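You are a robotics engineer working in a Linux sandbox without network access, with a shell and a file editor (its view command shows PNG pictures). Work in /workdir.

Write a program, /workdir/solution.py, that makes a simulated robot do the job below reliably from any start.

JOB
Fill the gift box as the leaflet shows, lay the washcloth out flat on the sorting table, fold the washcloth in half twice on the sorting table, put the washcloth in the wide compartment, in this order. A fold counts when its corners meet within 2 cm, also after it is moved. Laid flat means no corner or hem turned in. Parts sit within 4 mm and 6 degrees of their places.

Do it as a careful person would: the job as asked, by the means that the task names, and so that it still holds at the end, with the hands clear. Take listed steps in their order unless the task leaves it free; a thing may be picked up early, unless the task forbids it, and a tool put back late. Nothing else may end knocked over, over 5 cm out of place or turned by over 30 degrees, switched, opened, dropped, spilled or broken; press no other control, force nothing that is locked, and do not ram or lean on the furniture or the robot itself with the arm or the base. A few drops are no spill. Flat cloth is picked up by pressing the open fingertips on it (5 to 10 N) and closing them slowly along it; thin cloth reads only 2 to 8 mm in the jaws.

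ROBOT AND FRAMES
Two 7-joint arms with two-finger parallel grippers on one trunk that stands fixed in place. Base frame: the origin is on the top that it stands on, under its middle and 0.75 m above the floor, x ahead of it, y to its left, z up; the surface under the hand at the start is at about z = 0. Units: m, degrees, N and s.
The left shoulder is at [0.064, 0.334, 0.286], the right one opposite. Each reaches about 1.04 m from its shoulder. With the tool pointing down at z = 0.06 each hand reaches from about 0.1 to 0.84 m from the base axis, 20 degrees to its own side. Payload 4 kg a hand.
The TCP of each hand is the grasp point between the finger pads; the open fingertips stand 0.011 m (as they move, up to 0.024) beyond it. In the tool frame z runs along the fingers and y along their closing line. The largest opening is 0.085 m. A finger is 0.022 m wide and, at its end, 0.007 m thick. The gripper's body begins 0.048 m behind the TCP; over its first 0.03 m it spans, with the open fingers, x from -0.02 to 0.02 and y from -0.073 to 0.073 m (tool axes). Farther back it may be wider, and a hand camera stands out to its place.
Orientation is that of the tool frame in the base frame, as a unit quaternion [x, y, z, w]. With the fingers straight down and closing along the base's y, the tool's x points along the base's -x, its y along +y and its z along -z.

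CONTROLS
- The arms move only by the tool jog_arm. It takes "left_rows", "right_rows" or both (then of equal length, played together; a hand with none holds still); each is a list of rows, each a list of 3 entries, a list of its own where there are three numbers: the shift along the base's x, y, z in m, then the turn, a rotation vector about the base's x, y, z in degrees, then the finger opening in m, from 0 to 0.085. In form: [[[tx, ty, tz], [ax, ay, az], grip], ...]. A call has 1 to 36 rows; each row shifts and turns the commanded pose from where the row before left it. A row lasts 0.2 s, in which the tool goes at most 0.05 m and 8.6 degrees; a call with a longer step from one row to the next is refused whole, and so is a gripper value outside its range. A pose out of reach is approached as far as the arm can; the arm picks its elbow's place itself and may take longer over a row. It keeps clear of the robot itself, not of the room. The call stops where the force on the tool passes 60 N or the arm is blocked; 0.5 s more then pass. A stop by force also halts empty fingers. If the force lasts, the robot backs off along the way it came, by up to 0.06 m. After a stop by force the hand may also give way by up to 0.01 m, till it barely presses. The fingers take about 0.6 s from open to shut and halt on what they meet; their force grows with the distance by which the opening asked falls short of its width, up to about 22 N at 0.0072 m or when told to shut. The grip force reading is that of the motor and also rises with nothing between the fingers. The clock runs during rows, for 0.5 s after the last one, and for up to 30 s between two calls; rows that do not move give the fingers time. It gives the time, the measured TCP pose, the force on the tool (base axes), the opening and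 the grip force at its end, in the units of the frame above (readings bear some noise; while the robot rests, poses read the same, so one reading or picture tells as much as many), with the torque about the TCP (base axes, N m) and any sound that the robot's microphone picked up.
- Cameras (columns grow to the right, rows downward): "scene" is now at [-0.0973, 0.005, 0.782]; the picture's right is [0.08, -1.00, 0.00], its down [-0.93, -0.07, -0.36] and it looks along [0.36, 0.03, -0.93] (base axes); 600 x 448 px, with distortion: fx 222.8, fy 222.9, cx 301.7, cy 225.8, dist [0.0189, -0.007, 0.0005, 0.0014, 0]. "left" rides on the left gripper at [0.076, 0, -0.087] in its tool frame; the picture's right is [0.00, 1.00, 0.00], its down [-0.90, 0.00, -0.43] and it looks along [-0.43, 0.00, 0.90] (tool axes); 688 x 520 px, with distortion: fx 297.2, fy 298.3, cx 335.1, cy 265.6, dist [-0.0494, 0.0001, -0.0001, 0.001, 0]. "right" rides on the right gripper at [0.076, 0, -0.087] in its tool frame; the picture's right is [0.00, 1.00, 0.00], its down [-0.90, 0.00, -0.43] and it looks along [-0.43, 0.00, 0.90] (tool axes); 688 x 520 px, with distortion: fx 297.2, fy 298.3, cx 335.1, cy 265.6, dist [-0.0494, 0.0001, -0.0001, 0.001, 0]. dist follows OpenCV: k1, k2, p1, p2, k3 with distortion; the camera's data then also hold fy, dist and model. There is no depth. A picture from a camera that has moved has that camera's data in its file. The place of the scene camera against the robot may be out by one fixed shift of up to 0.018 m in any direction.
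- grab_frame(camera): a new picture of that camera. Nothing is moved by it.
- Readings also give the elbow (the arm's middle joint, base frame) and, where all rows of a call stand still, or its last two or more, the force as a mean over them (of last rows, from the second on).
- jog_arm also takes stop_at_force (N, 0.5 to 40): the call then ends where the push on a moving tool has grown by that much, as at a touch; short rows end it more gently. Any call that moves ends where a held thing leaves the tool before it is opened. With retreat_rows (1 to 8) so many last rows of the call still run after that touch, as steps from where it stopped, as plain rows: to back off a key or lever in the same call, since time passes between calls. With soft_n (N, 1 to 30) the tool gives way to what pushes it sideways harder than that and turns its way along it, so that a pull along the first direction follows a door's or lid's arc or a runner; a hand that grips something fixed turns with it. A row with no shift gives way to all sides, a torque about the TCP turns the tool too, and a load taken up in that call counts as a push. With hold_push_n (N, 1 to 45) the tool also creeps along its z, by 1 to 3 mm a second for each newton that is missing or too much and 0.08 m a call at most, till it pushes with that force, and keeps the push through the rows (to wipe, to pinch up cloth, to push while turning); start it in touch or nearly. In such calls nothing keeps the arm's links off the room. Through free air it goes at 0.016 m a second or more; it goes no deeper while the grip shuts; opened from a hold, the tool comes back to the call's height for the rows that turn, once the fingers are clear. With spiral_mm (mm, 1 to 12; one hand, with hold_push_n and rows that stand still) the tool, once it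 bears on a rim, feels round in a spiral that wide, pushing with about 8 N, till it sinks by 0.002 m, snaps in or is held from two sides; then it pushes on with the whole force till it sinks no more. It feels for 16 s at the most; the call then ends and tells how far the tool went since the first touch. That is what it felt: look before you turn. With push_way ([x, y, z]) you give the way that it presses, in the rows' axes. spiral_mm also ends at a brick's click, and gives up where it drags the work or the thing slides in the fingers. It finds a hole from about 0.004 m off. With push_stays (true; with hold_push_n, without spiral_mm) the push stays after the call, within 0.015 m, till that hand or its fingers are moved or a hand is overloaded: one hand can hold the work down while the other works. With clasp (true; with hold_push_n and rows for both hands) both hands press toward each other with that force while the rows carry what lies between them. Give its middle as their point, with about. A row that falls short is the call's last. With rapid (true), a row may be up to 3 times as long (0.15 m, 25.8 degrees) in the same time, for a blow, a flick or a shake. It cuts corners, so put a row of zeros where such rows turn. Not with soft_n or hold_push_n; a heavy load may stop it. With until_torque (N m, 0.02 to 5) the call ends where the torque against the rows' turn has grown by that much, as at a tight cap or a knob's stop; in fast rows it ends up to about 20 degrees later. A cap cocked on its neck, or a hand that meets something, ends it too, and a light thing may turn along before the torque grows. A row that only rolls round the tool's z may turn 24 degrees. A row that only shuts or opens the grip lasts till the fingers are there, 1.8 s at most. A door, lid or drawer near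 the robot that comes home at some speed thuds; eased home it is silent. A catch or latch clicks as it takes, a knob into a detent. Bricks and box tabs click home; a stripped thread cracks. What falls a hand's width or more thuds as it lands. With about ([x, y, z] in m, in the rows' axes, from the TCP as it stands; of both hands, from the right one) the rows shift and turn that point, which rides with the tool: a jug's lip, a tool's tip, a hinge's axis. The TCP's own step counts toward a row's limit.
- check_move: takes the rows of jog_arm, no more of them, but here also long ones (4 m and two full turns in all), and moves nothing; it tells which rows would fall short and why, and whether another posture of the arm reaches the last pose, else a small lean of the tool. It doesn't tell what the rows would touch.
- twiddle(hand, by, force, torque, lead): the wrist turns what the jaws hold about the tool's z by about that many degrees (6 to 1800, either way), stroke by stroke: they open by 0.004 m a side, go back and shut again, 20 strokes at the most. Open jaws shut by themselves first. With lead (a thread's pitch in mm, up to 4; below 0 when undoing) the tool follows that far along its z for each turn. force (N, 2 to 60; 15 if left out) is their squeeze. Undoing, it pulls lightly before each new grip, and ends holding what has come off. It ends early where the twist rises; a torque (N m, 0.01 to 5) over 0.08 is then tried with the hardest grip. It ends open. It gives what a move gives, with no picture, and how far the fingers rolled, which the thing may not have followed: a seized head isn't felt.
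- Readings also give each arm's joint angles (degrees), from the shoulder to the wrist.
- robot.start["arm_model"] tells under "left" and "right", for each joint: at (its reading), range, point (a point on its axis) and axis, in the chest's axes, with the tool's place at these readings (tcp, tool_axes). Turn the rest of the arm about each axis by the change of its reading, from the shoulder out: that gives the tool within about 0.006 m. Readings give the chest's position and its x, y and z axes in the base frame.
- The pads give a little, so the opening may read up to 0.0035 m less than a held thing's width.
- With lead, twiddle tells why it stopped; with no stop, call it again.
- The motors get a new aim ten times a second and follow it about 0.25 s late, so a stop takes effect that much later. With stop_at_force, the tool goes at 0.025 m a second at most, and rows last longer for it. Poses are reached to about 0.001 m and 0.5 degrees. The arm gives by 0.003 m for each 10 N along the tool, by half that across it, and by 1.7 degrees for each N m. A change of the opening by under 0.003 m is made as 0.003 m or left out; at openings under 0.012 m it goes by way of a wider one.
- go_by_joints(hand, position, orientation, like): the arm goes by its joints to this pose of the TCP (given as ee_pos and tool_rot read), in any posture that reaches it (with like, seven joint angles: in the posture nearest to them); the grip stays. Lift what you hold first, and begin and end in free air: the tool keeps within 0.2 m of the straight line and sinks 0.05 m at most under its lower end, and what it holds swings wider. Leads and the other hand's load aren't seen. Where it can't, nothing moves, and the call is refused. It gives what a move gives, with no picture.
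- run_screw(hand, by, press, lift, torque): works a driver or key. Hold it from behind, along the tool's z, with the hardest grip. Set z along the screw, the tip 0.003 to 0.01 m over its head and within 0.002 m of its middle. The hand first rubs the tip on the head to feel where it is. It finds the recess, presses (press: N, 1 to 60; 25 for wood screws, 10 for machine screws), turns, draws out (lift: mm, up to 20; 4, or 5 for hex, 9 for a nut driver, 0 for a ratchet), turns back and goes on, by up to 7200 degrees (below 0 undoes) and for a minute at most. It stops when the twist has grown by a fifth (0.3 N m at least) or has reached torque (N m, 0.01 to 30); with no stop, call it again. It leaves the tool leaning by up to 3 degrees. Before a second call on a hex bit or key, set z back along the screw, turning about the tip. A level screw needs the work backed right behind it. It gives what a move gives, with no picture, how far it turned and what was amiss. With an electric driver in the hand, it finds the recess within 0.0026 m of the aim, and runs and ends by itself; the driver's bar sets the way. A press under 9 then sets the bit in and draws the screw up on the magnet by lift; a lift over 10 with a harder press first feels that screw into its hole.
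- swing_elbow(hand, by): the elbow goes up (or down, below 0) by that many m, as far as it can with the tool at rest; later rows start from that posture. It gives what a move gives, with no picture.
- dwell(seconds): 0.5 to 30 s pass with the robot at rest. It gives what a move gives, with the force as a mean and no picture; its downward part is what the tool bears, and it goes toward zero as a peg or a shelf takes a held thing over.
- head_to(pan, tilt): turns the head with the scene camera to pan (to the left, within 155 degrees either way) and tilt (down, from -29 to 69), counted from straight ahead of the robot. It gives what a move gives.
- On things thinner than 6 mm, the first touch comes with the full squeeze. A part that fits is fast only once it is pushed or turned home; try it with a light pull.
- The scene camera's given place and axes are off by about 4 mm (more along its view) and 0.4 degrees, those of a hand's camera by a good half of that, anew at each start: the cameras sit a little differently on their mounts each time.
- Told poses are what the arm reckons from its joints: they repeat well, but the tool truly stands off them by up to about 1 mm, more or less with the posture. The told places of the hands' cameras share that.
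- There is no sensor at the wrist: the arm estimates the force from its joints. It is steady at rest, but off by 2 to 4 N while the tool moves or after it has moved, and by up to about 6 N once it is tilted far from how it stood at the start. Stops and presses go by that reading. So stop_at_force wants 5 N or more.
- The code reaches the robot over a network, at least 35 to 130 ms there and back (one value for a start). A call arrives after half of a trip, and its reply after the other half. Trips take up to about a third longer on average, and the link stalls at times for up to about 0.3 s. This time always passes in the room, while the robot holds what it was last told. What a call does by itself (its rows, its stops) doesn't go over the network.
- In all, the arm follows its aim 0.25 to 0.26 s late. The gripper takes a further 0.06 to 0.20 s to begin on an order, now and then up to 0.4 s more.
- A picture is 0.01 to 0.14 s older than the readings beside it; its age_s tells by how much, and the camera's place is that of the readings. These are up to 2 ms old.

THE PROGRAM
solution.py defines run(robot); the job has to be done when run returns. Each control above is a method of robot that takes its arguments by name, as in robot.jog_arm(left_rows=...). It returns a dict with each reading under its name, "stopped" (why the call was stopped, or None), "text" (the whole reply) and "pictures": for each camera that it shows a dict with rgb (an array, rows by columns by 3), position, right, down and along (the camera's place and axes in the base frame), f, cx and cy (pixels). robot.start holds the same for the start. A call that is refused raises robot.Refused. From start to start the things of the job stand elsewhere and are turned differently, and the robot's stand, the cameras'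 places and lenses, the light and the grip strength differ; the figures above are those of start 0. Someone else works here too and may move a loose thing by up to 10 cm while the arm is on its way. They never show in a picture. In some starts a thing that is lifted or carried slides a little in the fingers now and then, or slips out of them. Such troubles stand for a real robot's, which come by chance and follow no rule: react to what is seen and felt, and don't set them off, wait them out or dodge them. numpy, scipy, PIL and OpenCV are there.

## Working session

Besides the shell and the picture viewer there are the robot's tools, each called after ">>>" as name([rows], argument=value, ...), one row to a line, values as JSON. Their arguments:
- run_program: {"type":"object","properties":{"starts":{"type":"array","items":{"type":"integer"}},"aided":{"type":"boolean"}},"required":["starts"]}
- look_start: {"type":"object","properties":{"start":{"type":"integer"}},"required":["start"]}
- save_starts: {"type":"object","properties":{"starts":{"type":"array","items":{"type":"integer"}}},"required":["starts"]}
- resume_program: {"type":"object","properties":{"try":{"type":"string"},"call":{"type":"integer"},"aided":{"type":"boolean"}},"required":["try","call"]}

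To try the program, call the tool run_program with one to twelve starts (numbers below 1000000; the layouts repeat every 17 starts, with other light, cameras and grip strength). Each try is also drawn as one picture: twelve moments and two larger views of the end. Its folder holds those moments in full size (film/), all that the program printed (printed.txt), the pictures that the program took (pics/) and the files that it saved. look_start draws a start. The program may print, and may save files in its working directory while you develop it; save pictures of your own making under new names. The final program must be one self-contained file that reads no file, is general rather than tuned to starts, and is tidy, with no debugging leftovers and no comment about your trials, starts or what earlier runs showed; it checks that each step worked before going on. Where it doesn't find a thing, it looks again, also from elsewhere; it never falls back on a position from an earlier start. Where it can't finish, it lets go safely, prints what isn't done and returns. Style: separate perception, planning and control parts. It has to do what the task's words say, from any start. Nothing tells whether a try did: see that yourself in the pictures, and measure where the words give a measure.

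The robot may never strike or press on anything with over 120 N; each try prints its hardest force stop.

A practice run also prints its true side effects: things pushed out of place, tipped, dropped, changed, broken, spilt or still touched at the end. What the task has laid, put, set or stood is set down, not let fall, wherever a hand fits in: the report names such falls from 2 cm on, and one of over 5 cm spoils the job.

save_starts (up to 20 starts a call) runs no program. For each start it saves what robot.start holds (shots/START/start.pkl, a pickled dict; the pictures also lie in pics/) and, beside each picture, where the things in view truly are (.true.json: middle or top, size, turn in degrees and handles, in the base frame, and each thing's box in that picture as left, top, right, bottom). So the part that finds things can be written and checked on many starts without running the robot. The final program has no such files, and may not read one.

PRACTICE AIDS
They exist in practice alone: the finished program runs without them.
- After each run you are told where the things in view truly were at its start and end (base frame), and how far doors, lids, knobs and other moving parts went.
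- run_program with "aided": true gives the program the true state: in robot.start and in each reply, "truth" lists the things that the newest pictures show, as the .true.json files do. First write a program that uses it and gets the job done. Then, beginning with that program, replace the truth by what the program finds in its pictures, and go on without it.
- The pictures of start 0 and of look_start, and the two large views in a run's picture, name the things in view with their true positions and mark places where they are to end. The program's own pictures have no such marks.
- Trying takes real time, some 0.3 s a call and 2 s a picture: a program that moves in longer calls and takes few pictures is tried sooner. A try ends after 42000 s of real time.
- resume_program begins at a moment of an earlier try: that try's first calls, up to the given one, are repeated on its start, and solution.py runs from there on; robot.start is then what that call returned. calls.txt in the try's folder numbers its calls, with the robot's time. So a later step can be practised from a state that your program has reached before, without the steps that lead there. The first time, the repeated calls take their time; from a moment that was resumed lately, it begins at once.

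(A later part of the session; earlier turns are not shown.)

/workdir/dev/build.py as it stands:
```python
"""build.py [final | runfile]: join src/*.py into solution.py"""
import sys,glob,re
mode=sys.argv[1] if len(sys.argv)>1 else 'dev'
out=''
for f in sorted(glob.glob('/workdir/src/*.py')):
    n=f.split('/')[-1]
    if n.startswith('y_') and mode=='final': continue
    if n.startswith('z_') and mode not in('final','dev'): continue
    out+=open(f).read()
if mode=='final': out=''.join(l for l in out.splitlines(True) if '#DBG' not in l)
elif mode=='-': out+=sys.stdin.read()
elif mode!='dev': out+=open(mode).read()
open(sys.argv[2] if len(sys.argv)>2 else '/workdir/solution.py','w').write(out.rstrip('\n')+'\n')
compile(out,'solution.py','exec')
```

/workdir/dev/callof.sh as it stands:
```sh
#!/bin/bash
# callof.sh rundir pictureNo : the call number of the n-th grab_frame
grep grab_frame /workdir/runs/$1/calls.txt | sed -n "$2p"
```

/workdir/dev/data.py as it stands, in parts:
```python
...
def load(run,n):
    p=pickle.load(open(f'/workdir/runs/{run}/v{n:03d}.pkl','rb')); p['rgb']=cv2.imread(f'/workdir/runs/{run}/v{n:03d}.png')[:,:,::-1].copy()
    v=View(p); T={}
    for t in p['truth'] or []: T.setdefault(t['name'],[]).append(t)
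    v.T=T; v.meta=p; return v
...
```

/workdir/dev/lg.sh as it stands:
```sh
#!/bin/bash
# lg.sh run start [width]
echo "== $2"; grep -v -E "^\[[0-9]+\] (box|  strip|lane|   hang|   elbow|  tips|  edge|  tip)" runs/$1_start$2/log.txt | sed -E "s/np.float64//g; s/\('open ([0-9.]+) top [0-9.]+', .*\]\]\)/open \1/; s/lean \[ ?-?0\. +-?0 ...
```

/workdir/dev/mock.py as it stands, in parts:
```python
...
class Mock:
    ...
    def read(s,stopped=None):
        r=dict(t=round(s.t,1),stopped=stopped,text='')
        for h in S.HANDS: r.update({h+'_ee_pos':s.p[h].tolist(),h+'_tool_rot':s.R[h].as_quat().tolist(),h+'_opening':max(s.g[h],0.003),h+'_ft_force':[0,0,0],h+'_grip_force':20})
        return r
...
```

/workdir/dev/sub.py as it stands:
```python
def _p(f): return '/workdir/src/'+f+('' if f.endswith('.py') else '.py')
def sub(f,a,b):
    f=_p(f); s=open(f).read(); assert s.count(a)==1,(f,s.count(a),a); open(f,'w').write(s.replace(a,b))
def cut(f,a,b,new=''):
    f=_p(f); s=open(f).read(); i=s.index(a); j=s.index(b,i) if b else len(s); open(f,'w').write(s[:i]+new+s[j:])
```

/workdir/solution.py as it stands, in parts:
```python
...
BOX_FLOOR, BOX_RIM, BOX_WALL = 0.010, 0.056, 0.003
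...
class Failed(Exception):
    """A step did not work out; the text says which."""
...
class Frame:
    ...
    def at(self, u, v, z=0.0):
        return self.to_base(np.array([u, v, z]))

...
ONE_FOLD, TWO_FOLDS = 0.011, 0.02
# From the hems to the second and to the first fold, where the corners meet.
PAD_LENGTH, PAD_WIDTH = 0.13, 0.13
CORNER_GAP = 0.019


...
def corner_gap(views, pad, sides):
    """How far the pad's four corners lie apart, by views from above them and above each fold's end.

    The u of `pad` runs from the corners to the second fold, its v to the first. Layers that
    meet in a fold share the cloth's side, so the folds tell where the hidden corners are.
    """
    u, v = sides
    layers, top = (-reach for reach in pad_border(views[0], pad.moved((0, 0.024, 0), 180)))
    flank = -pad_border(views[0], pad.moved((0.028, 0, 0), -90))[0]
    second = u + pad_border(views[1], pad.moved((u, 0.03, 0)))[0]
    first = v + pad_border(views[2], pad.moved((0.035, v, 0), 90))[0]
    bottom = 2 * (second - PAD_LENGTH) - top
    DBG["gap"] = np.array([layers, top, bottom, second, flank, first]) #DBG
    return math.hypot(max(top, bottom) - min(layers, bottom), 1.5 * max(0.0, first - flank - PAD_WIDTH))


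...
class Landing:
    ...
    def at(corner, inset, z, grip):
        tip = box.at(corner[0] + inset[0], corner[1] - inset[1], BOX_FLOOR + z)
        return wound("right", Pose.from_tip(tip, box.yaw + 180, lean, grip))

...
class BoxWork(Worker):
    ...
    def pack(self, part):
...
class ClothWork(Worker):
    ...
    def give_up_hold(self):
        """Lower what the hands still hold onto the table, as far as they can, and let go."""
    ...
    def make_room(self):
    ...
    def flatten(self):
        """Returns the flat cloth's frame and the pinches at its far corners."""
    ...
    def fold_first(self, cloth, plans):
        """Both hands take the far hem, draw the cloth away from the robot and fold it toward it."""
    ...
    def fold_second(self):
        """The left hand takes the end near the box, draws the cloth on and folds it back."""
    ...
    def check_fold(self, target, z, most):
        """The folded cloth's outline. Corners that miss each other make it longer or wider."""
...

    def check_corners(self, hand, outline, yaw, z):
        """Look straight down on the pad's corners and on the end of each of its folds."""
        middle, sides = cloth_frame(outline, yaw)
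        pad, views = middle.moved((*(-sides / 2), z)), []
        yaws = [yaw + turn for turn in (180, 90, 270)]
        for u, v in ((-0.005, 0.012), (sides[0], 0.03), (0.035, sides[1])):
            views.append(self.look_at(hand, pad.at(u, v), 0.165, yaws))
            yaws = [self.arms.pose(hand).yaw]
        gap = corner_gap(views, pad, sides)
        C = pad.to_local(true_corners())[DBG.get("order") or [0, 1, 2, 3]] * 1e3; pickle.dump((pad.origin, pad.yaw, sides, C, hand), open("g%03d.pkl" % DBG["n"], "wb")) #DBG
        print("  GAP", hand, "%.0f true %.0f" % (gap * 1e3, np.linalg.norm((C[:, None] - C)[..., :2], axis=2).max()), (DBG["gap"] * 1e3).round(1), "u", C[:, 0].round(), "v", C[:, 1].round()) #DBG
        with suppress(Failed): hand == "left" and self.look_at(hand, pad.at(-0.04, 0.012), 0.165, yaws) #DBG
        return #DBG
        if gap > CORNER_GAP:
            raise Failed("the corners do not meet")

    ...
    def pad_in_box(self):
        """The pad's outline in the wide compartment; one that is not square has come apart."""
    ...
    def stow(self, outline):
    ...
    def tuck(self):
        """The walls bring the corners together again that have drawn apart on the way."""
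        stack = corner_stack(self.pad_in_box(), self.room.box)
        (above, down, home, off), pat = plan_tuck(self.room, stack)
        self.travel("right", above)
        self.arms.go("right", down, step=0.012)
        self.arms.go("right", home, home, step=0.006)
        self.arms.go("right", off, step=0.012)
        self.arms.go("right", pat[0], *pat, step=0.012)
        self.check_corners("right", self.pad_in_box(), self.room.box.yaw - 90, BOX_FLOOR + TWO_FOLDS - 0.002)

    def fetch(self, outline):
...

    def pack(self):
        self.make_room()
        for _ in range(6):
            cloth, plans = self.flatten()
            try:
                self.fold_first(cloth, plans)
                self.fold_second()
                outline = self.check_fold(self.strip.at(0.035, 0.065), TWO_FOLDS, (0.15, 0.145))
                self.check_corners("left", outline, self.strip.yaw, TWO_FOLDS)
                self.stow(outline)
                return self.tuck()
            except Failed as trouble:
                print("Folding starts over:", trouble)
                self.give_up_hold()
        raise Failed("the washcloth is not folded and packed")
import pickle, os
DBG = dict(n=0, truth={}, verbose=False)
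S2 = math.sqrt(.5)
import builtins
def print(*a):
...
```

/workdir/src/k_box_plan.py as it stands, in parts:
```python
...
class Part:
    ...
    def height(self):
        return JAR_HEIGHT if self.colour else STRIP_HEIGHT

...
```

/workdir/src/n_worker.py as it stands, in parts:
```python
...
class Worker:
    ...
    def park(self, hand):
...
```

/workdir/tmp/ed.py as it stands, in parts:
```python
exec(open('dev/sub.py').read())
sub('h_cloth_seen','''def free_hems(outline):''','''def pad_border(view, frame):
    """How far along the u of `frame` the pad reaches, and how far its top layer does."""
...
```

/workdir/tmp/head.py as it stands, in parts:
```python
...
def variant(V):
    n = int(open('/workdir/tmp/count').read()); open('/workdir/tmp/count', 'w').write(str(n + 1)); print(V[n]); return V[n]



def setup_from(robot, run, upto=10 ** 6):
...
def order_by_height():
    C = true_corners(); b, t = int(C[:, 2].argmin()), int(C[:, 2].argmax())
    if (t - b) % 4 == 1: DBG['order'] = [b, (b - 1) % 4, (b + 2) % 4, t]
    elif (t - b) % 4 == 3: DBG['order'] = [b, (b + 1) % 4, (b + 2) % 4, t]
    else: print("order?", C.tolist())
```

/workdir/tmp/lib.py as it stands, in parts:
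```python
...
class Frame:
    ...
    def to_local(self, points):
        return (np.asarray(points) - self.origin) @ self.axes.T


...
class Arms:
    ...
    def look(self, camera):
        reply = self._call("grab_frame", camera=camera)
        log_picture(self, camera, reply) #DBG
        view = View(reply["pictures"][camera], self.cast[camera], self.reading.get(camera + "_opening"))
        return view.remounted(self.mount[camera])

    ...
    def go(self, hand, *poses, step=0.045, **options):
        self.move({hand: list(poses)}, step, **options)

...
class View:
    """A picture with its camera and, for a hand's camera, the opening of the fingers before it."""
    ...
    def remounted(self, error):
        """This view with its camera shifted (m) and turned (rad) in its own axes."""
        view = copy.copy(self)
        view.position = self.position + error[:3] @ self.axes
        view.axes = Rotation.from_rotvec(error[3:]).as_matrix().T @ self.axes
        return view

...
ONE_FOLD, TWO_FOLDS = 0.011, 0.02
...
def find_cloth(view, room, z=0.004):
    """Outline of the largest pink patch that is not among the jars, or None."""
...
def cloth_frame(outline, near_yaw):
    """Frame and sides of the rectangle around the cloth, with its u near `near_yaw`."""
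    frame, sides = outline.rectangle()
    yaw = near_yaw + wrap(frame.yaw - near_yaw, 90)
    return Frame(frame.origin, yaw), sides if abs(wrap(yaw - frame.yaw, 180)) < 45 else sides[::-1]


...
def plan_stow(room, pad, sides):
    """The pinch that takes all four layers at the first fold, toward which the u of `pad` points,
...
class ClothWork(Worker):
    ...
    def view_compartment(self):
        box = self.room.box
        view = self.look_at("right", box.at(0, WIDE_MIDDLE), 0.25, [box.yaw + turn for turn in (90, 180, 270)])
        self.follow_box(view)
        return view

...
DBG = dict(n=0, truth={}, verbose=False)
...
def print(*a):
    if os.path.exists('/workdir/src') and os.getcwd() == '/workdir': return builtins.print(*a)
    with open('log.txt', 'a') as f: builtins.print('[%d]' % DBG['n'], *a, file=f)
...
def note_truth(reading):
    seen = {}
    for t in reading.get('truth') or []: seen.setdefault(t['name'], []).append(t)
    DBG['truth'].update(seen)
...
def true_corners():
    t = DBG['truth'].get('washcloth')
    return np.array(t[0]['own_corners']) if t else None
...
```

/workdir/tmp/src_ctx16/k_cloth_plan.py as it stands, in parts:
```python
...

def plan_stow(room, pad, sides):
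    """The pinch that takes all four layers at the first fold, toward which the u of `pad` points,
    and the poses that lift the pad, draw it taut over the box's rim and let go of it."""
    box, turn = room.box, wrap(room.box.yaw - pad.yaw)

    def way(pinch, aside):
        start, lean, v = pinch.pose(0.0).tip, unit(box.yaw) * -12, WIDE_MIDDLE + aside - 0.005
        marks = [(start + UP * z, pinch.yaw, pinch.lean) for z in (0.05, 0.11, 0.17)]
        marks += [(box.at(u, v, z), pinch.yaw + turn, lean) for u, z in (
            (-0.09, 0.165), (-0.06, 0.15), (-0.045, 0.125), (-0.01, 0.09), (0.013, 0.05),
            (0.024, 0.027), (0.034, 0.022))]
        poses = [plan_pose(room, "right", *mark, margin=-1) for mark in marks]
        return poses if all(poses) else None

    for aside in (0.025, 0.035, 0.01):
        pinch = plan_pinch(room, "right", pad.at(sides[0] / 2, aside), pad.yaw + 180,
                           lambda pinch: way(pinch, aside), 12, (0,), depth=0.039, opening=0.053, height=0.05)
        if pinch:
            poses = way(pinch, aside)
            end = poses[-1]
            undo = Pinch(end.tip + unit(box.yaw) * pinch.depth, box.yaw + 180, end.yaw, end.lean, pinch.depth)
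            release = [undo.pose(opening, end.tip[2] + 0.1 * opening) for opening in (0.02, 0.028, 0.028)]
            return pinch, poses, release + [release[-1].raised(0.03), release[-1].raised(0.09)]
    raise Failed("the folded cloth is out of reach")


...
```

```bash
cd /workdir; dev/callof.sh 125_start183 88; awk '$1>=368' runs/125_start183/calls.txt | head -40; dev/callof.sh 125_start183 86; dev/callof.sh 125_start178 80;  dev/lg.sh 125 178 200 | tail -12; sed -n 1,150p src/k_cloth_plan.py | grep -n "class Pinch" -A62
```

```text
367 644.5 s grab_frame
368 645.5 s jog_arm
369 648.0 s jog_arm
370 650.4 s jog_arm
371 652.7 s jog_arm
372 656.7 s jog_arm
373 659.8 s jog_arm
374 661.7 s jog_arm
375 666.9 s jog_arm
376 666.9 s grab_frame
377 670.0 s jog_arm
378 671.4 s jog_arm
379 673.5 s jog_arm
380 674.7 s jog_arm
381 678.2 s jog_arm
382 681.2 s jog_arm
383 681.3 s grab_frame
384 682.9 s jog_arm
385 683.0 s grab_frame
386 684.5 s jog_arm
387 684.5 s grab_frame
388 685.9 s jog_arm
389 686.0 s grab_frame
390 687.5 s jog_arm
391 688.7 s jog_arm
362 629.6 s grab_frame
300 511.4 s grab_frame
[75] land {'left': ([0.231, 0.036, 0.026], [0.0, 0.0])}
[76] FOLD rect [0.1423 0.1344] area 0.0176 gap3d 0.024 xy 0.012 top 0.037 [[0, 0, 4], [-8, 3, 7], [-12, -2, 10], [-3, 5, 27]]
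[79] GAP left 23 true 13 [ -0.5 10.2 20.3 145.3 2. 137.9] u [13. 5. -0. 10.] v [4. 7. 4. 9.]
[81] box (array([0.2, 0.1, 0. ]), '-0.03', 79)
[82] pinched right z 0.0086 op 0.0105 gf 25.8 lean [-8. -9. 0.] c2:95mm
[83] box (array([ 0.7, -0.5, 0. ]), '-0.20', 80)
[83] INBOX gap3d 0.029 xy 0.023 top 0.048 [[0, 0, 16], [14, 18, 15], [8, 18, 18], [16, 14, 36]] [-0.063, 0.116, 0.021] [-0.06 0.119] [0.14 0.147] area 0.0189
[84] box (array([0.1, 0.2, 0. ]), '-0.00', 80)
[84] INBOX gap3d 0.032 xy 0.024 top 0.047 [[0, 0, 12], [6, 23, 13], [2, 23, 17], [3, 20, 37]] [-0.083, 0.13, 0.02] [-0.082 0.136] [0.144 0.145] area 0.0190
[87] GAP right 20 true 23 [ 4. 8. 23.7 145.8 10.5 139.2] u [28. 6. 5. 8.] v [11. 17. 13. 14.]
[87] Done: the box is filled and the folded washcloth lies in its wide compartment.
[87] end 570.7
12:class Pinch:
13-    """One finger pins the cloth inside its rim and the other sweeps the rim against it."""
14-    point: np.ndarray
15-    inward: float
16-    yaw: float
17-    lean: np.ndarray
18-    depth: float = 0.028
19-    opening: float = 0.038
20-    height: float = 0.022
21-
22-    def pose(self, opening, z=0.0):
23-        pose = Pose.from_tip(at_height(self.point + unit(self.inward) * self.depth, z),
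24-                             self.yaw, self.lean, opening)
25-        across = pose.rot[:, 1] * np.sign(pose.rot[:, 1] @ unit(self.inward))
26-        return pose.shifted(-across * opening / 2)
27-
28-
29-def plan_pinch(room, hand, point, inward, suits=None, lean=0.0, swings=(0, 15, -15), **size):
30-    """The best pinch of the rim at `point` that is clear and that `suits` what follows."""
31-    options = sorted(itertools.product(swings, (0, -4, 3), (0, 5, -5, 10, -10, 15, -15)),
32-                     key=lambda o: abs(o[0]) / 3 + abs(o[1]) + abs(o[2]))
33-    for swing, more, aside in options:
34-        way = inward + swing
35-        for side in (90, -90):
36-            pinch = Pinch(point, way, way + side,
37-                          unit(way) * (lean + more) + unit(way + 90) * aside, **size)
38-            pinch.yaw = wound(hand, pinch.pose(0.0)).yaw
39-            poses = [pinch.pose(pinch.opening, 0.003), pinch.pose(0.0, 0.003)]
40-            if (all(in_reach(hand, pose) for pose in poses + [poses[0].raised(0.07)])
41-                    and room.clearance(*poses) > 0.002 and (suits is None or suits(pinch))):
42-                return pinch
43-    return None
44-
45-
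46-def plan_lane(room):
47-    """The longest free strip of table through the lane: its far end and its bearing."""
48-    best = None
49-    for way in range(-24, 13, 3):
50-        along = np.arange(0.1, 0.31, 0.005)
51-        free = room.distance(LANE + along[:, None] * unit(way) + UP * 0.01) > 0.055
52-        length = along[np.argmin(np.r_[free[:-1], False])]
53-        if best is None or length - 0.0005 * abs(way + 6) > best[0]:
54-            best = length - 0.0005 * abs(way + 6), LANE + unit(way) * length, way
55-    return best[1:]
56-
57-
58-def plan_way(room, hand, marks, lean=(0, 0, 0), most=40):
59-    """Poses through `marks`, pairs of a place for the fingertips and a yaw, leant as needed."""
60-    poses = []
61-    for tip, yaw in marks:
62-        pose = plan_pose(room, hand, tip, yaw, poses[-1].lean * 0.7 if poses else lean,
63-                         margin=0.01, most=most)
64-        if pose is None:
65-            raise Failed("no room to carry the cloth")
66-        poses.append(pose)
67-    return poses
68-
69-
70-def plan_trail(room, lane):
71-    """The left hand hangs the cloth over the far end of the lane and trails it to the near end."""
72-    far, way = lane
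73-    marks = [(0.0, 0.385), (0.01, 0.35), (0.12, 0.25), (0.18, 0.195), (0.24, 0.14), (0.33, 0.035)]
74-    return plan_way(room, "left", [(far - unit(way) * along + UP * z, way + 90 - 60 * along)
```

```bash
cd /workdir; cat > tmp/r34.py <<'E'

def old_view(run, n):
    p = pickle.load(open('/workdir/runs/%s/v%03d.pkl' % (run, n), 'rb')); p['rgb'] = cv2.imread('/workdir/runs/%s/v%03d.png' % (run, n))[:, :, ::-1].copy()
    return View(p, p['cast']).remounted(p['mount']), p

def run(robot):
    run, n, mode = variant(eval(open('/workdir/tmp/jobs').read()))
    arms, room, w = setup_from(robot, run, n)
    view, p = old_view(run, n); note_truth(p); order_by_height()
    outline = find_cloth(view, room, TWO_FOLDS)
    def show(tag):
        arms.look("scene"); C = room.box.to_local(true_corners())[DBG['order']] * 1e3
        print(tag, (room.box.to_local(arms.pose("right").tip) * 1e3).round().astype(int).tolist(), C.round().astype(int).tolist())
    try:
        w.park("left"); w.view_compartment()
        pinch, poses, release = plan_stow(room, *cloth_frame(outline, w.strip.yaw + 90))
        w.pinch("right", pinch, corner=False, z=TWO_FOLDS); show('pinched')
        if mode == 'stages':
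            for k, pose in enumerate(poses):
                arms.go("right", pose, step=0.02 if k < 6 else 0.012); show(k)
        else:
            arms.go("right", *poses[:3], step=0.02); show(2)
            arms.go("right", *poses[3:6], step=0.02); show(5)
            arms.go("right", *poses[6:], step=0.012); show(9)
        arms.go("right", *release); show('released')
    except Exception:
        import traceback; print('CRASH', traceback.format_exc()[-600:])
E
echo 0 > tmp/count; echo '[("125_start183",82,"plain"),("125_start183",82,"stages")]' > tmp/jobs; cat tmp/head.py tmp/r34.py | python3 dev/build.py -
```

```text
(no output)
```

>>> resume_program(try="125_start183", call=362, aided=true)

```text
start 183: the program ran to its end; ended at 663 s after 17 calls; force stops 0; side effects: none; picture: runs/132_start183/film.png
truly, at the start (base frame, m): long strip middle [0.566, -0.481, 0.028], turned -45.0 degrees; short strip middle [0.495, -0.551, 0.028], turned -45.0 degrees; short strip middle [0.531, -0.516, 0.028], turned -45.0 degrees; pink jar middle [0.453, -0.597, 0.04], turned -7.0 degrees; yellow jar middle [0.463, -0.733, 0.04], turned 175.0 degrees; green jar middle [0.4, -0.544, 0.04], turned -32.0 degrees; purple jar middle [0.347, -0.598, 0.04], turned -107.0 degrees; orange jar middle [0.507, -0.65, 0.04], turned 18.0 degrees; blue jar middle [0.4, -0.651, 0.04], turned -82.0 degrees; washcloth middle [0.051, -0.156, 0.02], its own corners [[0.089, -0.192, 0.003], [0.041, -0.083, 0.004], [-0.072, -0.096, 0.009], [0.063, -0.267, 0.003]], 34% lying open; sorting table top [0.362, -0.189, 0.0], turned -45.0 degrees; wide compartment top [0.365, -0.381, 0.01], turned -45.0 degrees; gift leaflet middle [0.384, -0.025, 0.133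], turned -39.0 degrees; gift board middle [0.407, -0.498, 0.01], turned -45.0 degrees; gift box middle [0.328, -0.419, 0.031], turned -45.0 degrees
truly, at the end (base frame, m): long strip middle [0.266, -0.482, 0.03], turned -45.0 degrees; short strip middle [0.246, -0.461, 0.03], turned -138.0 degrees; short strip middle [0.287, -0.503, 0.03], turned -135.0 degrees; pink jar middle [0.245, -0.423, 0.043], turned -8.0 degrees; yellow jar middle [0.287, -0.464, 0.043], turned 172.0 degrees; green jar middle [0.325, -0.504, 0.043], turned -32.0 degrees; purple jar middle [0.206, -0.459, 0.043], turned -107.0 degrees; orange jar middle [0.246, -0.498, 0.043], turned 16.0 degrees; blue jar middle [0.288, -0.543, 0.043], turned -82.0 degrees; washcloth middle [0.368, -0.383, 0.023], its own corners [[0.382, -0.294, 0.018], [0.379, -0.3, 0.013], [0.371, -0.301, 0.038], [0.379, -0.29, 0.025]], 27% lying open; sorting table top [0.362, -0.189, 0.0], turned -45.0 degrees; wide compartment top [0.366, -0.382, 0.01], turned -45.0 degrees; gift box middle [0.328, -0.42, 0.031], turned -45.0 degrees; gift board middle [0.407, -0.498, 0.01], turned -45.0 degrees; gift leaflet middle [0.395, -0.013, 0.133], turned -40.0 degrees; teal t-shirt middle [0.607, -0.788, 0.037], its own corners (two of the hem, then the upper outer ends) [[0.662, -0.845, 0.002], [0.603, -0.801, 0.001], [0.638, -0.688, 0.001], [0.586, -0.885, 0.001]], the middle of its top edge [0.557, -0.72, 0.005], 19% lying open
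```

>>> resume_program(try="125_start183", call=362, aided=true)

```text
start 183: the program ran to its end; ended at 667 s after 31 calls; force stops 0; side effects: none; picture: runs/133_start183/film.png
truly, at the start (base frame, m): long strip middle [0.566, -0.481, 0.028], turned -45.0 degrees; short strip middle [0.495, -0.551, 0.028], turned -45.0 degrees; short strip middle [0.531, -0.516, 0.028], turned -45.0 degrees; pink jar middle [0.453, -0.597, 0.04], turned -7.0 degrees; yellow jar middle [0.463, -0.733, 0.04], turned 175.0 degrees; green jar middle [0.4, -0.544, 0.04], turned -32.0 degrees; purple jar middle [0.347, -0.598, 0.04], turned -107.0 degrees; orange jar middle [0.507, -0.65, 0.04], turned 18.0 degrees; blue jar middle [0.4, -0.651, 0.04], turned -82.0 degrees; washcloth middle [0.051, -0.156, 0.02], its own corners [[0.089, -0.192, 0.003], [0.041, -0.083, 0.004], [-0.072, -0.096, 0.009], [0.063, -0.267, 0.003]], 34% lying open; sorting table top [0.362, -0.189, 0.0], turned -45.0 degrees; wide compartment top [0.365, -0.381, 0.01], turned -45.0 degrees; gift leaflet middle [0.384, -0.025, 0.133], turned -39.0 degrees; gift board middle [0.407, -0.498, 0.01], turned -45.0 degrees; gift box middle [0.328, -0.419, 0.031], turned -45.0 degrees
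truly, at the end (base frame, m): long strip middle [0.266, -0.482, 0.03], turned -45.0 degrees; short strip middle [0.246, -0.461, 0.03], turned -138.0 degrees; short strip middle [0.287, -0.503, 0.03], turned -135.0 degrees; pink jar middle [0.245, -0.423, 0.043], turned -8.0 degrees; yellow jar middle [0.287, -0.464, 0.043], turned 172.0 degrees; green jar middle [0.325, -0.504, 0.043], turned -32.0 degrees; purple jar middle [0.206, -0.459, 0.043], turned -107.0 degrees; orange jar middle [0.246, -0.498, 0.043], turned 16.0 degrees; blue jar middle [0.288, -0.543, 0.043], turned -82.0 degrees; washcloth middle [0.369, -0.384, 0.023], its own corners [[0.38, -0.296, 0.018], [0.377, -0.302, 0.013], [0.371, -0.302, 0.038], [0.379, -0.291, 0.025]], 26% lying open; sorting table top [0.362, -0.189, 0.0], turned -45.0 degrees; wide compartment top [0.366, -0.382, 0.01], turned -45.0 degrees; gift box middle [0.328, -0.42, 0.031], turned -45.0 degrees; gift board middle [0.407, -0.498, 0.01], turned -45.0 degrees; gift leaflet middle [0.395, -0.013, 0.133], turned -40.0 degrees; teal t-shirt middle [0.607, -0.788, 0.037], its own corners (two of the hem, then the upper outer ends) [[0.662, -0.845, 0.002], [0.603, -0.801, 0.001], [0.638, -0.688, 0.001], [0.586, -0.885, 0.001]], the middle of its top edge [0.557, -0.72, 0.005], 19% lying open
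truly, parts that move: left drawer of the table slides from 0 (shut) to 310 (open) mm: 0 at the start, 0 to 0 on the way, 0 at the end; right drawer of the table slides from 0 (shut) to 310 (open) mm: 0 at the start, 0 to 0 on the way, 0 at the end
```

```bash
cd /workdir; cat runs/132_*/log.txt runs/133_*/log.txt | tr -s ' '
```

```text
[0] ('125_start183', 82, 'plain')
[0] strip [0.24, -0.035, 0.0] [0.051 0.031 0.027]
[1] box (array([ 0.1, -0.9, 0. ]), '0.01', 80)
[2] pinched right z 0.0084 op 0.0101 gf 36.4 lean [ -7. -10. 0.] c1:95mm
[3] pinched [-283, 106, 11] [[-305, 13, 3], [-309, 10, 8], [-308, 6, 15], [-297, 13, 34]]
[4] 2 [-282, 103, 167] [[-305, 119, 63], [-320, 94, 70], [-325, 86, 75], [-313, 59, 90]]
[5] 5 [-45, 74, 124] [[-64, 81, 54], [-100, 123, 50], [-107, 126, 53], [-115, 115, 67]]
[6] 9 [33, 74, 23] [[-54, 119, 13], [-57, 125, 18], [-63, 125, 25], [-59, 112, 39]]
[7] released [49, 74, 111] [[-49, 121, 13], [-51, 127, 18], [-56, 128, 25], [-54, 114, 38]]
[0] ('125_start183', 82, 'stages')
[0] strip [0.24, -0.035, 0.0] [0.051 0.031 0.027]
[1] box (array([ 0. , -0.8, 0. ]), '0.00', 79)
[2] pinched right z 0.0084 op 0.0095 gf 36.8 lean [ -7. -10. 0.] c1:94mm
[3] pinched [-283, 105, 10] [[-306, 12, 3], [-310, 10, 8], [-310, 6, 15], [-298, 11, 32]]
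[4] 0 [-282, 104, 48] [[-308, 20, 3], [-312, 18, 8], [-312, 11, 15], [-301, 14, 26]]
[5] 1 [-283, 106, 109] [[-311, 106, 5], [-324, 85, 16], [-326, 78, 19], [-312, 52, 34]]
[6] 2 [-283, 105, 170] [[-307, 118, 66], [-324, 90, 76], [-327, 85, 79], [-313, 56, 94]]
[7] 3 [-90, 74, 164] [[-68, 94, 60], [-93, 114, 69], [-100, 121, 72], [-129, 110, 84]]
[8] 4 [-60, 74, 149] [[-63, 87, 49], [-85, 117, 59], [-91, 124, 61], [-107, 114, 74]]
[9] 5 [-45, 73, 125] [[-64, 80, 52], [-98, 122, 52], [-105, 127, 54], [-113, 116, 67]]
[10] 6 [-11, 73, 90] [[-57, 115, 13], [-61, 122, 18], [-74, 124, 21], [-83, 107, 36]]
[11] 7 [12, 73, 50] [[-60, 115, 13], [-64, 122, 18], [-75, 123, 23], [-75, 109, 37]]
[12] 8 [23, 74, 27] [[-60, 115, 13], [-64, 122, 18], [-73, 123, 24], [-71, 109, 38]]
[13] 9 [32, 74, 23] [[-55, 116, 13], [-57, 122, 18], [-63, 125, 25], [-60, 111, 39]]
[14] released [49, 74, 112] [[-49, 118, 13], [-51, 124, 18], [-55, 127, 25], [-53, 114, 38]]
```

```bash
cd /workdir; cat > tmp/e.py <<'E'
exec(open('dev/sub.py').read())
f='k_cloth_plan'
sub(f,'''for u, z in (
            (-0.09, 0.165), (-0.06, 0.15), (-0.045, 0.125), (-0.01, 0.09), (0.013, 0.05),
            (0.024, 0.027), (0.034, 0.022))]''','''for u, z in OVER_THE_RIM]''')
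sub(f,'''def plan_stow(room''','''# The fingertips' way into the box: u in the box's frame, and height.
OVER_THE_RIM = ((-0.09, 0.165), (-0.06, 0.15), (-0.045, 0.125), (-0.01, 0.09), (0.013, 0.05),
                (0.024, 0.027), (0.034, 0.022))


def plan_stow(room''')
sub('p_cloth_job','*poses[3:6], step=0.02','*poses[3:-4], step=0.02')
sub('p_cloth_job','*poses[6:], step=0.012','*poses[-4:], step=0.012')
E
grep -q OVER_THE_RIM src/k_cloth_plan.py || python3 tmp/e.py
python3 - <<'E'
s=open('/workdir/tmp/r34.py').read()
s=s.replace("run, n, mode = variant(eval(open('/workdir/tmp/jobs').read()))","run, n, mode, way = variant(eval(open('/workdir/tmp/jobs').read()))\n    globals()['OVER_THE_RIM'] = way")
s=s.replace("k < 6","k < len(poses) - 4").replace("poses[3:6]","poses[3:-4]").replace("poses[6:]","poses[-4:]")
open('/workdir/tmp/r34.py','w').write(s)
E
echo 0 > tmp/count; cat > tmp/jobs <<'E'
[("125_start183",82,"stages",((-0.135,0.148),(-0.09,0.145),(-0.06,0.138),(-0.045,0.12),(-0.01,0.09),(0.013,0.05),(0.024,0.027),(0.034,0.022))),
 ("125_start183",82,"stages",((-0.135,0.135),(-0.09,0.125),(-0.06,0.112),(-0.04,0.1),(-0.01,0.08),(0.013,0.05),(0.024,0.027),(0.034,0.022))),
]
E
cat tmp/head.py tmp/r34.py | python3 dev/build.py -; ls runs | tail -3
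```

```text
131_start187
132_start183
133_start183
```

>>> resume_program(try="125_start183", call=362, aided=true)

```text
start 183: the program ran to its end; ended at 669 s after 33 calls; force stops 0; side effects: none; picture: runs/134_start183/film.png
truly, at the start (base frame, m): long strip middle [0.566, -0.481, 0.028], turned -45.0 degrees; short strip middle [0.495, -0.551, 0.028], turned -45.0 degrees; short strip middle [0.531, -0.516, 0.028], turned -45.0 degrees; pink jar middle [0.453, -0.597, 0.04], turned -7.0 degrees; yellow jar middle [0.463, -0.733, 0.04], turned 175.0 degrees; green jar middle [0.4, -0.544, 0.04], turned -32.0 degrees; purple jar middle [0.347, -0.598, 0.04], turned -107.0 degrees; orange jar middle [0.507, -0.65, 0.04], turned 18.0 degrees; blue jar middle [0.4, -0.651, 0.04], turned -82.0 degrees; washcloth middle [0.051, -0.156, 0.02], its own corners [[0.089, -0.192, 0.003], [0.041, -0.083, 0.004], [-0.072, -0.096, 0.009], [0.063, -0.267, 0.003]], 34% lying open; sorting table top [0.362, -0.189, 0.0], turned -45.0 degrees; wide compartment top [0.365, -0.381, 0.01], turned -45.0 degrees; gift leaflet middle [0.384, -0.025, 0.133], turned -39.0 degrees; gift board middle [0.407, -0.498, 0.01], turned -45.0 degrees; gift box middle [0.328, -0.419, 0.031], turned -45.0 degrees
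truly, at the end (base frame, m): long strip middle [0.266, -0.482, 0.03], turned -45.0 degrees; short strip middle [0.246, -0.461, 0.03], turned -138.0 degrees; short strip middle [0.287, -0.503, 0.03], turned -135.0 degrees; pink jar middle [0.245, -0.423, 0.043], turned -8.0 degrees; yellow jar middle [0.287, -0.464, 0.043], turned 172.0 degrees; green jar middle [0.325, -0.504, 0.043], turned -32.0 degrees; purple jar middle [0.206, -0.459, 0.043], turned -107.0 degrees; orange jar middle [0.246, -0.498, 0.043], turned 16.0 degrees; blue jar middle [0.288, -0.543, 0.043], turned -82.0 degrees; washcloth middle [0.37, -0.384, 0.022], its own corners [[0.382, -0.296, 0.018], [0.377, -0.3, 0.013], [0.371, -0.301, 0.038], [0.381, -0.291, 0.025]], 26% lying open; sorting table top [0.362, -0.189, 0.0], turned -45.0 degrees; wide compartment top [0.366, -0.382, 0.01], turned -45.0 degrees; gift box middle [0.328, -0.42, 0.031], turned -45.0 degrees; gift board middle [0.407, -0.498, 0.01], turned -45.0 degrees; gift leaflet middle [0.395, -0.013, 0.133], turned -40.0 degrees; teal t-shirt middle [0.607, -0.788, 0.037], its own corners (two of the hem, then the upper outer ends) [[0.662, -0.845, 0.002], [0.603, -0.801, 0.001], [0.638, -0.688, 0.001], [0.586, -0.885, 0.001]], the middle of its top edge [0.557, -0.72, 0.005], 19% lying open
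```

>>> resume_program(try="125_start183", call=362, aided=true)

```text
start 183: the program ran to its end; ended at 669 s after 33 calls; force stops 0; side effects: none; picture: runs/135_start183/film.png
truly, at the start (base frame, m): long strip middle [0.566, -0.481, 0.028], turned -45.0 degrees; short strip middle [0.495, -0.551, 0.028], turned -45.0 degrees; short strip middle [0.531, -0.516, 0.028], turned -45.0 degrees; pink jar middle [0.453, -0.597, 0.04], turned -7.0 degrees; yellow jar middle [0.463, -0.733, 0.04], turned 175.0 degrees; green jar middle [0.4, -0.544, 0.04], turned -32.0 degrees; purple jar middle [0.347, -0.598, 0.04], turned -107.0 degrees; orange jar middle [0.507, -0.65, 0.04], turned 18.0 degrees; blue jar middle [0.4, -0.651, 0.04], turned -82.0 degrees; washcloth middle [0.051, -0.156, 0.02], its own corners [[0.089, -0.192, 0.003], [0.041, -0.083, 0.004], [-0.072, -0.096, 0.009], [0.063, -0.267, 0.003]], 34% lying open; sorting table top [0.362, -0.189, 0.0], turned -45.0 degrees; wide compartment top [0.365, -0.381, 0.01], turned -45.0 degrees; gift leaflet middle [0.384, -0.025, 0.133], turned -39.0 degrees; gift board middle [0.407, -0.498, 0.01], turned -45.0 degrees; gift box middle [0.328, -0.419, 0.031], turned -45.0 degrees
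truly, at the end (base frame, m): long strip middle [0.266, -0.482, 0.03], turned -45.0 degrees; short strip middle [0.246, -0.461, 0.03], turned -138.0 degrees; short strip middle [0.287, -0.503, 0.03], turned -135.0 degrees; pink jar middle [0.245, -0.423, 0.043], turned -8.0 degrees; yellow jar middle [0.287, -0.464, 0.043], turned 172.0 degrees; green jar middle [0.325, -0.504, 0.043], turned -32.0 degrees; purple jar middle [0.206, -0.459, 0.043], turned -107.0 degrees; orange jar middle [0.246, -0.498, 0.043], turned 16.0 degrees; blue jar middle [0.288, -0.543, 0.043], turned -82.0 degrees; washcloth middle [0.367, -0.384, 0.023], its own corners [[0.38, -0.295, 0.017], [0.372, -0.303, 0.013], [0.368, -0.301, 0.039], [0.379, -0.29, 0.024]], 26% lying open; sorting table top [0.362, -0.189, 0.0], turned -45.0 degrees; wide compartment top [0.366, -0.382, 0.01], turned -45.0 degrees; gift box middle [0.328, -0.42, 0.031], turned -45.0 degrees; gift board middle [0.407, -0.498, 0.01], turned -45.0 degrees; gift leaflet middle [0.395, -0.013, 0.133], turned -40.0 degrees; teal t-shirt middle [0.607, -0.788, 0.037], its own corners (two of the hem, then the upper outer ends) [[0.662, -0.845, 0.002], [0.603, -0.801, 0.001], [0.638, -0.688, 0.001], [0.586, -0.885, 0.001]], the middle of its top edge [0.557, -0.72, 0.005], 19% lying open
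truly, parts that move: left drawer of the table slides from 0 (shut) to 310 (open) mm: 0 at the start, 0 to 0 on the way, 0 at the end; right drawer of the table slides from 0 (shut) to 310 (open) mm: 0 at the start, 0 to 0 on the way, 0 at the end
```

```bash
cd /workdir; for d in $(ls -d runs/* | tail -2); do echo $d; cat $d/log.txt | tr -s ' '; done
```

```text
runs/134_start183
[0] ('125_start183', 82, 'stages', ((-0.135, 0.148), (-0.09, 0.145), (-0.06, 0.138), (-0.045, 0.12), (-0.01, 0.09), (0.013, 0.05), (0.024, 0.027), (0.034, 0.022)))
[0] strip [0.24, -0.035, 0.0] [0.051 0.031 0.027]
[1] box (array([ 0.2, -0.8, 0. ]), '0.01', 79)
[2] pinched right z 0.0085 op 0.0095 gf 38.2 lean [ -7. -10. 0.] c1:94mm
[3] pinched [-283, 105, 10] [[-306, 12, 3], [-310, 10, 8], [-310, 5, 15], [-298, 11, 32]]
[4] 0 [-282, 104, 49] [[-308, 20, 3], [-312, 17, 8], [-313, 11, 15], [-301, 14, 26]]
[5] 1 [-282, 105, 110] [[-305, 125, 7], [-324, 92, 14], [-327, 85, 19], [-312, 59, 32]]
[6] 2 [-283, 105, 170] [[-305, 123, 66], [-323, 95, 74], [-327, 89, 78], [-313, 60, 92]]
[7] 3 [-135, 74, 147] [[-110, 90, 43], [-134, 114, 50], [-141, 120, 55], [-170, 112, 66]]
[8] 4 [-90, 74, 144] [[-93, 110, 41], [-100, 116, 47], [-105, 123, 52], [-128, 112, 64]]
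[9] 5 [-59, 74, 139] [[-97, 115, 45], [-102, 120, 52], [-106, 127, 58], [-114, 114, 67]]
[10] 6 [-45, 73, 120] [[-102, 118, 42], [-107, 122, 49], [-112, 128, 56], [-119, 114, 67]]
[11] 7 [-10, 74, 90] [[-60, 115, 13], [-61, 122, 18], [-70, 125, 21], [-77, 112, 30]]
[12] 8 [13, 74, 51] [[-61, 116, 13], [-61, 122, 18], [-69, 124, 25], [-73, 109, 37]]
[13] 9 [24, 74, 28] [[-61, 116, 13], [-62, 123, 18], [-69, 124, 24], [-71, 109, 38]]
[14] 10 [34, 74, 24] [[-54, 116, 13], [-55, 123, 18], [-61, 126, 25], [-60, 111, 39]]
[15] released [48, 74, 111] [[-50, 119, 13], [-49, 126, 18], [-54, 128, 25], [-54, 114, 38]]
runs/135_start183
[0] ('125_start183', 82, 'stages', ((-0.135, 0.135), (-0.09, 0.125), (-0.06, 0.112), (-0.04, 0.1), (-0.01, 0.08), (0.013, 0.05), (0.024, 0.027), (0.034, 0.022)))
[0] strip [0.24, -0.035, 0.0] [0.051 0.031 0.027]
[1] box (array([-0. , -0.9, 0. ]), '0.01', 79)
[2] pinched right z 0.0084 op 0.0095 gf 37.5 lean [ -7. -10. 0.] c1:95mm
[3] pinched [-282, 106, 10] [[-307, 13, 3], [-310, 12, 8], [-310, 6, 15], [-300, 11, 30]]
[4] 0 [-282, 103, 48] [[-308, 20, 3], [-312, 18, 8], [-312, 11, 15], [-300, 12, 26]]
[5] 1 [-283, 105, 110] [[-303, 115, 4], [-322, 83, 16], [-325, 78, 19], [-310, 52, 33]]
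[6] 2 [-282, 106, 170] [[-303, 127, 65], [-324, 92, 75], [-326, 86, 78], [-311, 61, 89]]
[7] 3 [-134, 75, 135] [[-108, 83, 28], [-134, 110, 36], [-148, 119, 41], [-167, 108, 50]]
[8] 4 [-91, 73, 124] [[-92, 99, 18], [-102, 112, 26], [-108, 119, 32], [-126, 108, 41]]
[9] 5 [-61, 73, 111] [[-93, 105, 20], [-109, 117, 27], [-115, 124, 33], [-129, 109, 44]]
[10] 6 [-40, 73, 99] [[-101, 108, 28], [-114, 120, 41], [-119, 127, 49], [-128, 112, 63]]
[11] 7 [-10, 73, 80] [[-72, 107, 13], [-75, 119, 16], [-83, 121, 21], [-84, 105, 43]]
[12] 8 [12, 73, 50] [[-71, 108, 13], [-73, 119, 17], [-80, 121, 24], [-83, 105, 38]]
[13] 9 [23, 73, 27] [[-67, 110, 13], [-68, 120, 17], [-73, 122, 24], [-72, 107, 39]]
[14] 10 [33, 73, 23] [[-56, 112, 13], [-56, 123, 17], [-61, 126, 24], [-61, 110, 39]]
[15] released [47, 73, 111] [[-51, 114, 13], [-51, 125, 17], [-56, 128, 24], [-56, 112, 39]]
```

```bash
cd /workdir; cat > tmp/e.py <<'E'
exec(open('dev/sub.py').read())
cut('k_cloth_plan',"# The fingertips' way into the box","def plan_stow",'''# The fingertips' way into the box, as u in the box's frame and height. It is so low that all four
# corners catch on the rim: one that went in ahead of the others would curl under.
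OVER_THE_RIM = ((-0.135, 0.145), (-0.09, 0.142), (-0.06, 0.136), (-0.045, 0.12), (-0.01, 0.09),
                (0.013, 0.05), (0.024, 0.027), (0.034, 0.022))


''')
sub('h_cloth_seen',"PAD_LENGTH, PAD_WIDTH = 0.13, 0.13\nCORNER_GAP = 0.019\n","PAD_SIDE = 0.131\n")
sub('h_cloth_seen',"second - PAD_LENGTH","second - PAD_SIDE")
sub('h_cloth_seen',"1.5 * max(0.0, first - flank - PAD_WIDTH)","1.2 * max(0.0, first - flank - PAD_SIDE)")
sub('h_cloth_seen',"# From the hems to the second and to the first fold, where the corners meet.","# From the hems to the outside of either fold, where the corners meet.")
f='p_cloth_job'
cut(f,'        with suppress(Failed): hand == "left"','        if gap > CORNER_GAP:')
sub(f,"if gap > CORNER_GAP:","if gap > most:")
sub(f,"def check_corners(self, hand, outline, yaw, z):","def check_corners(self, hand, outline, yaw, z, most):")
sub(f,'''        self.check_corners("right", self.pad_in_box(), self.room.box.yaw - 90, BOX_FLOOR + TWO_FOLDS - 0.002)
''','')
cut(f,'    def pack(self):',None,'''    def pack(self):
        """The first rounds keep a reserve for what the pictures cannot tell of the corners' gap."""
        self.make_room()
        for gap in (0.0175, 0.018, 0.019, 0.02, 0.02, 0.02, 0.02, 0.02):
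            cloth, plans = self.flatten()
            try:
                self.fold_first(cloth, plans)
                self.fold_second()
                outline = self.check_fold(self.strip.at(0.035, 0.065), TWO_FOLDS, (0.15, 0.145))
                self.check_corners("left", outline, self.strip.yaw, TWO_FOLDS, gap + 0.001)
                self.stow(outline)
                self.tuck()
                return self.check_corners("right", self.pad_in_box(), self.room.box.yaw - 90,
                                          BOX_FLOOR + TWO_FOLDS - 0.002, gap)
            except Failed as trouble:
                print("Folding starts over:", trouble)
                self.give_up_hold()
        raise Failed("the washcloth is not folded and packed")
''')
E
python3 tmp/e.py; python3 dev/build.py dev; python3 -m pyflakes solution.py 2>/dev/null | head; python3 -c "import ast;ast.parse(open('solution.py').read())"
```

```text
(no output)
```

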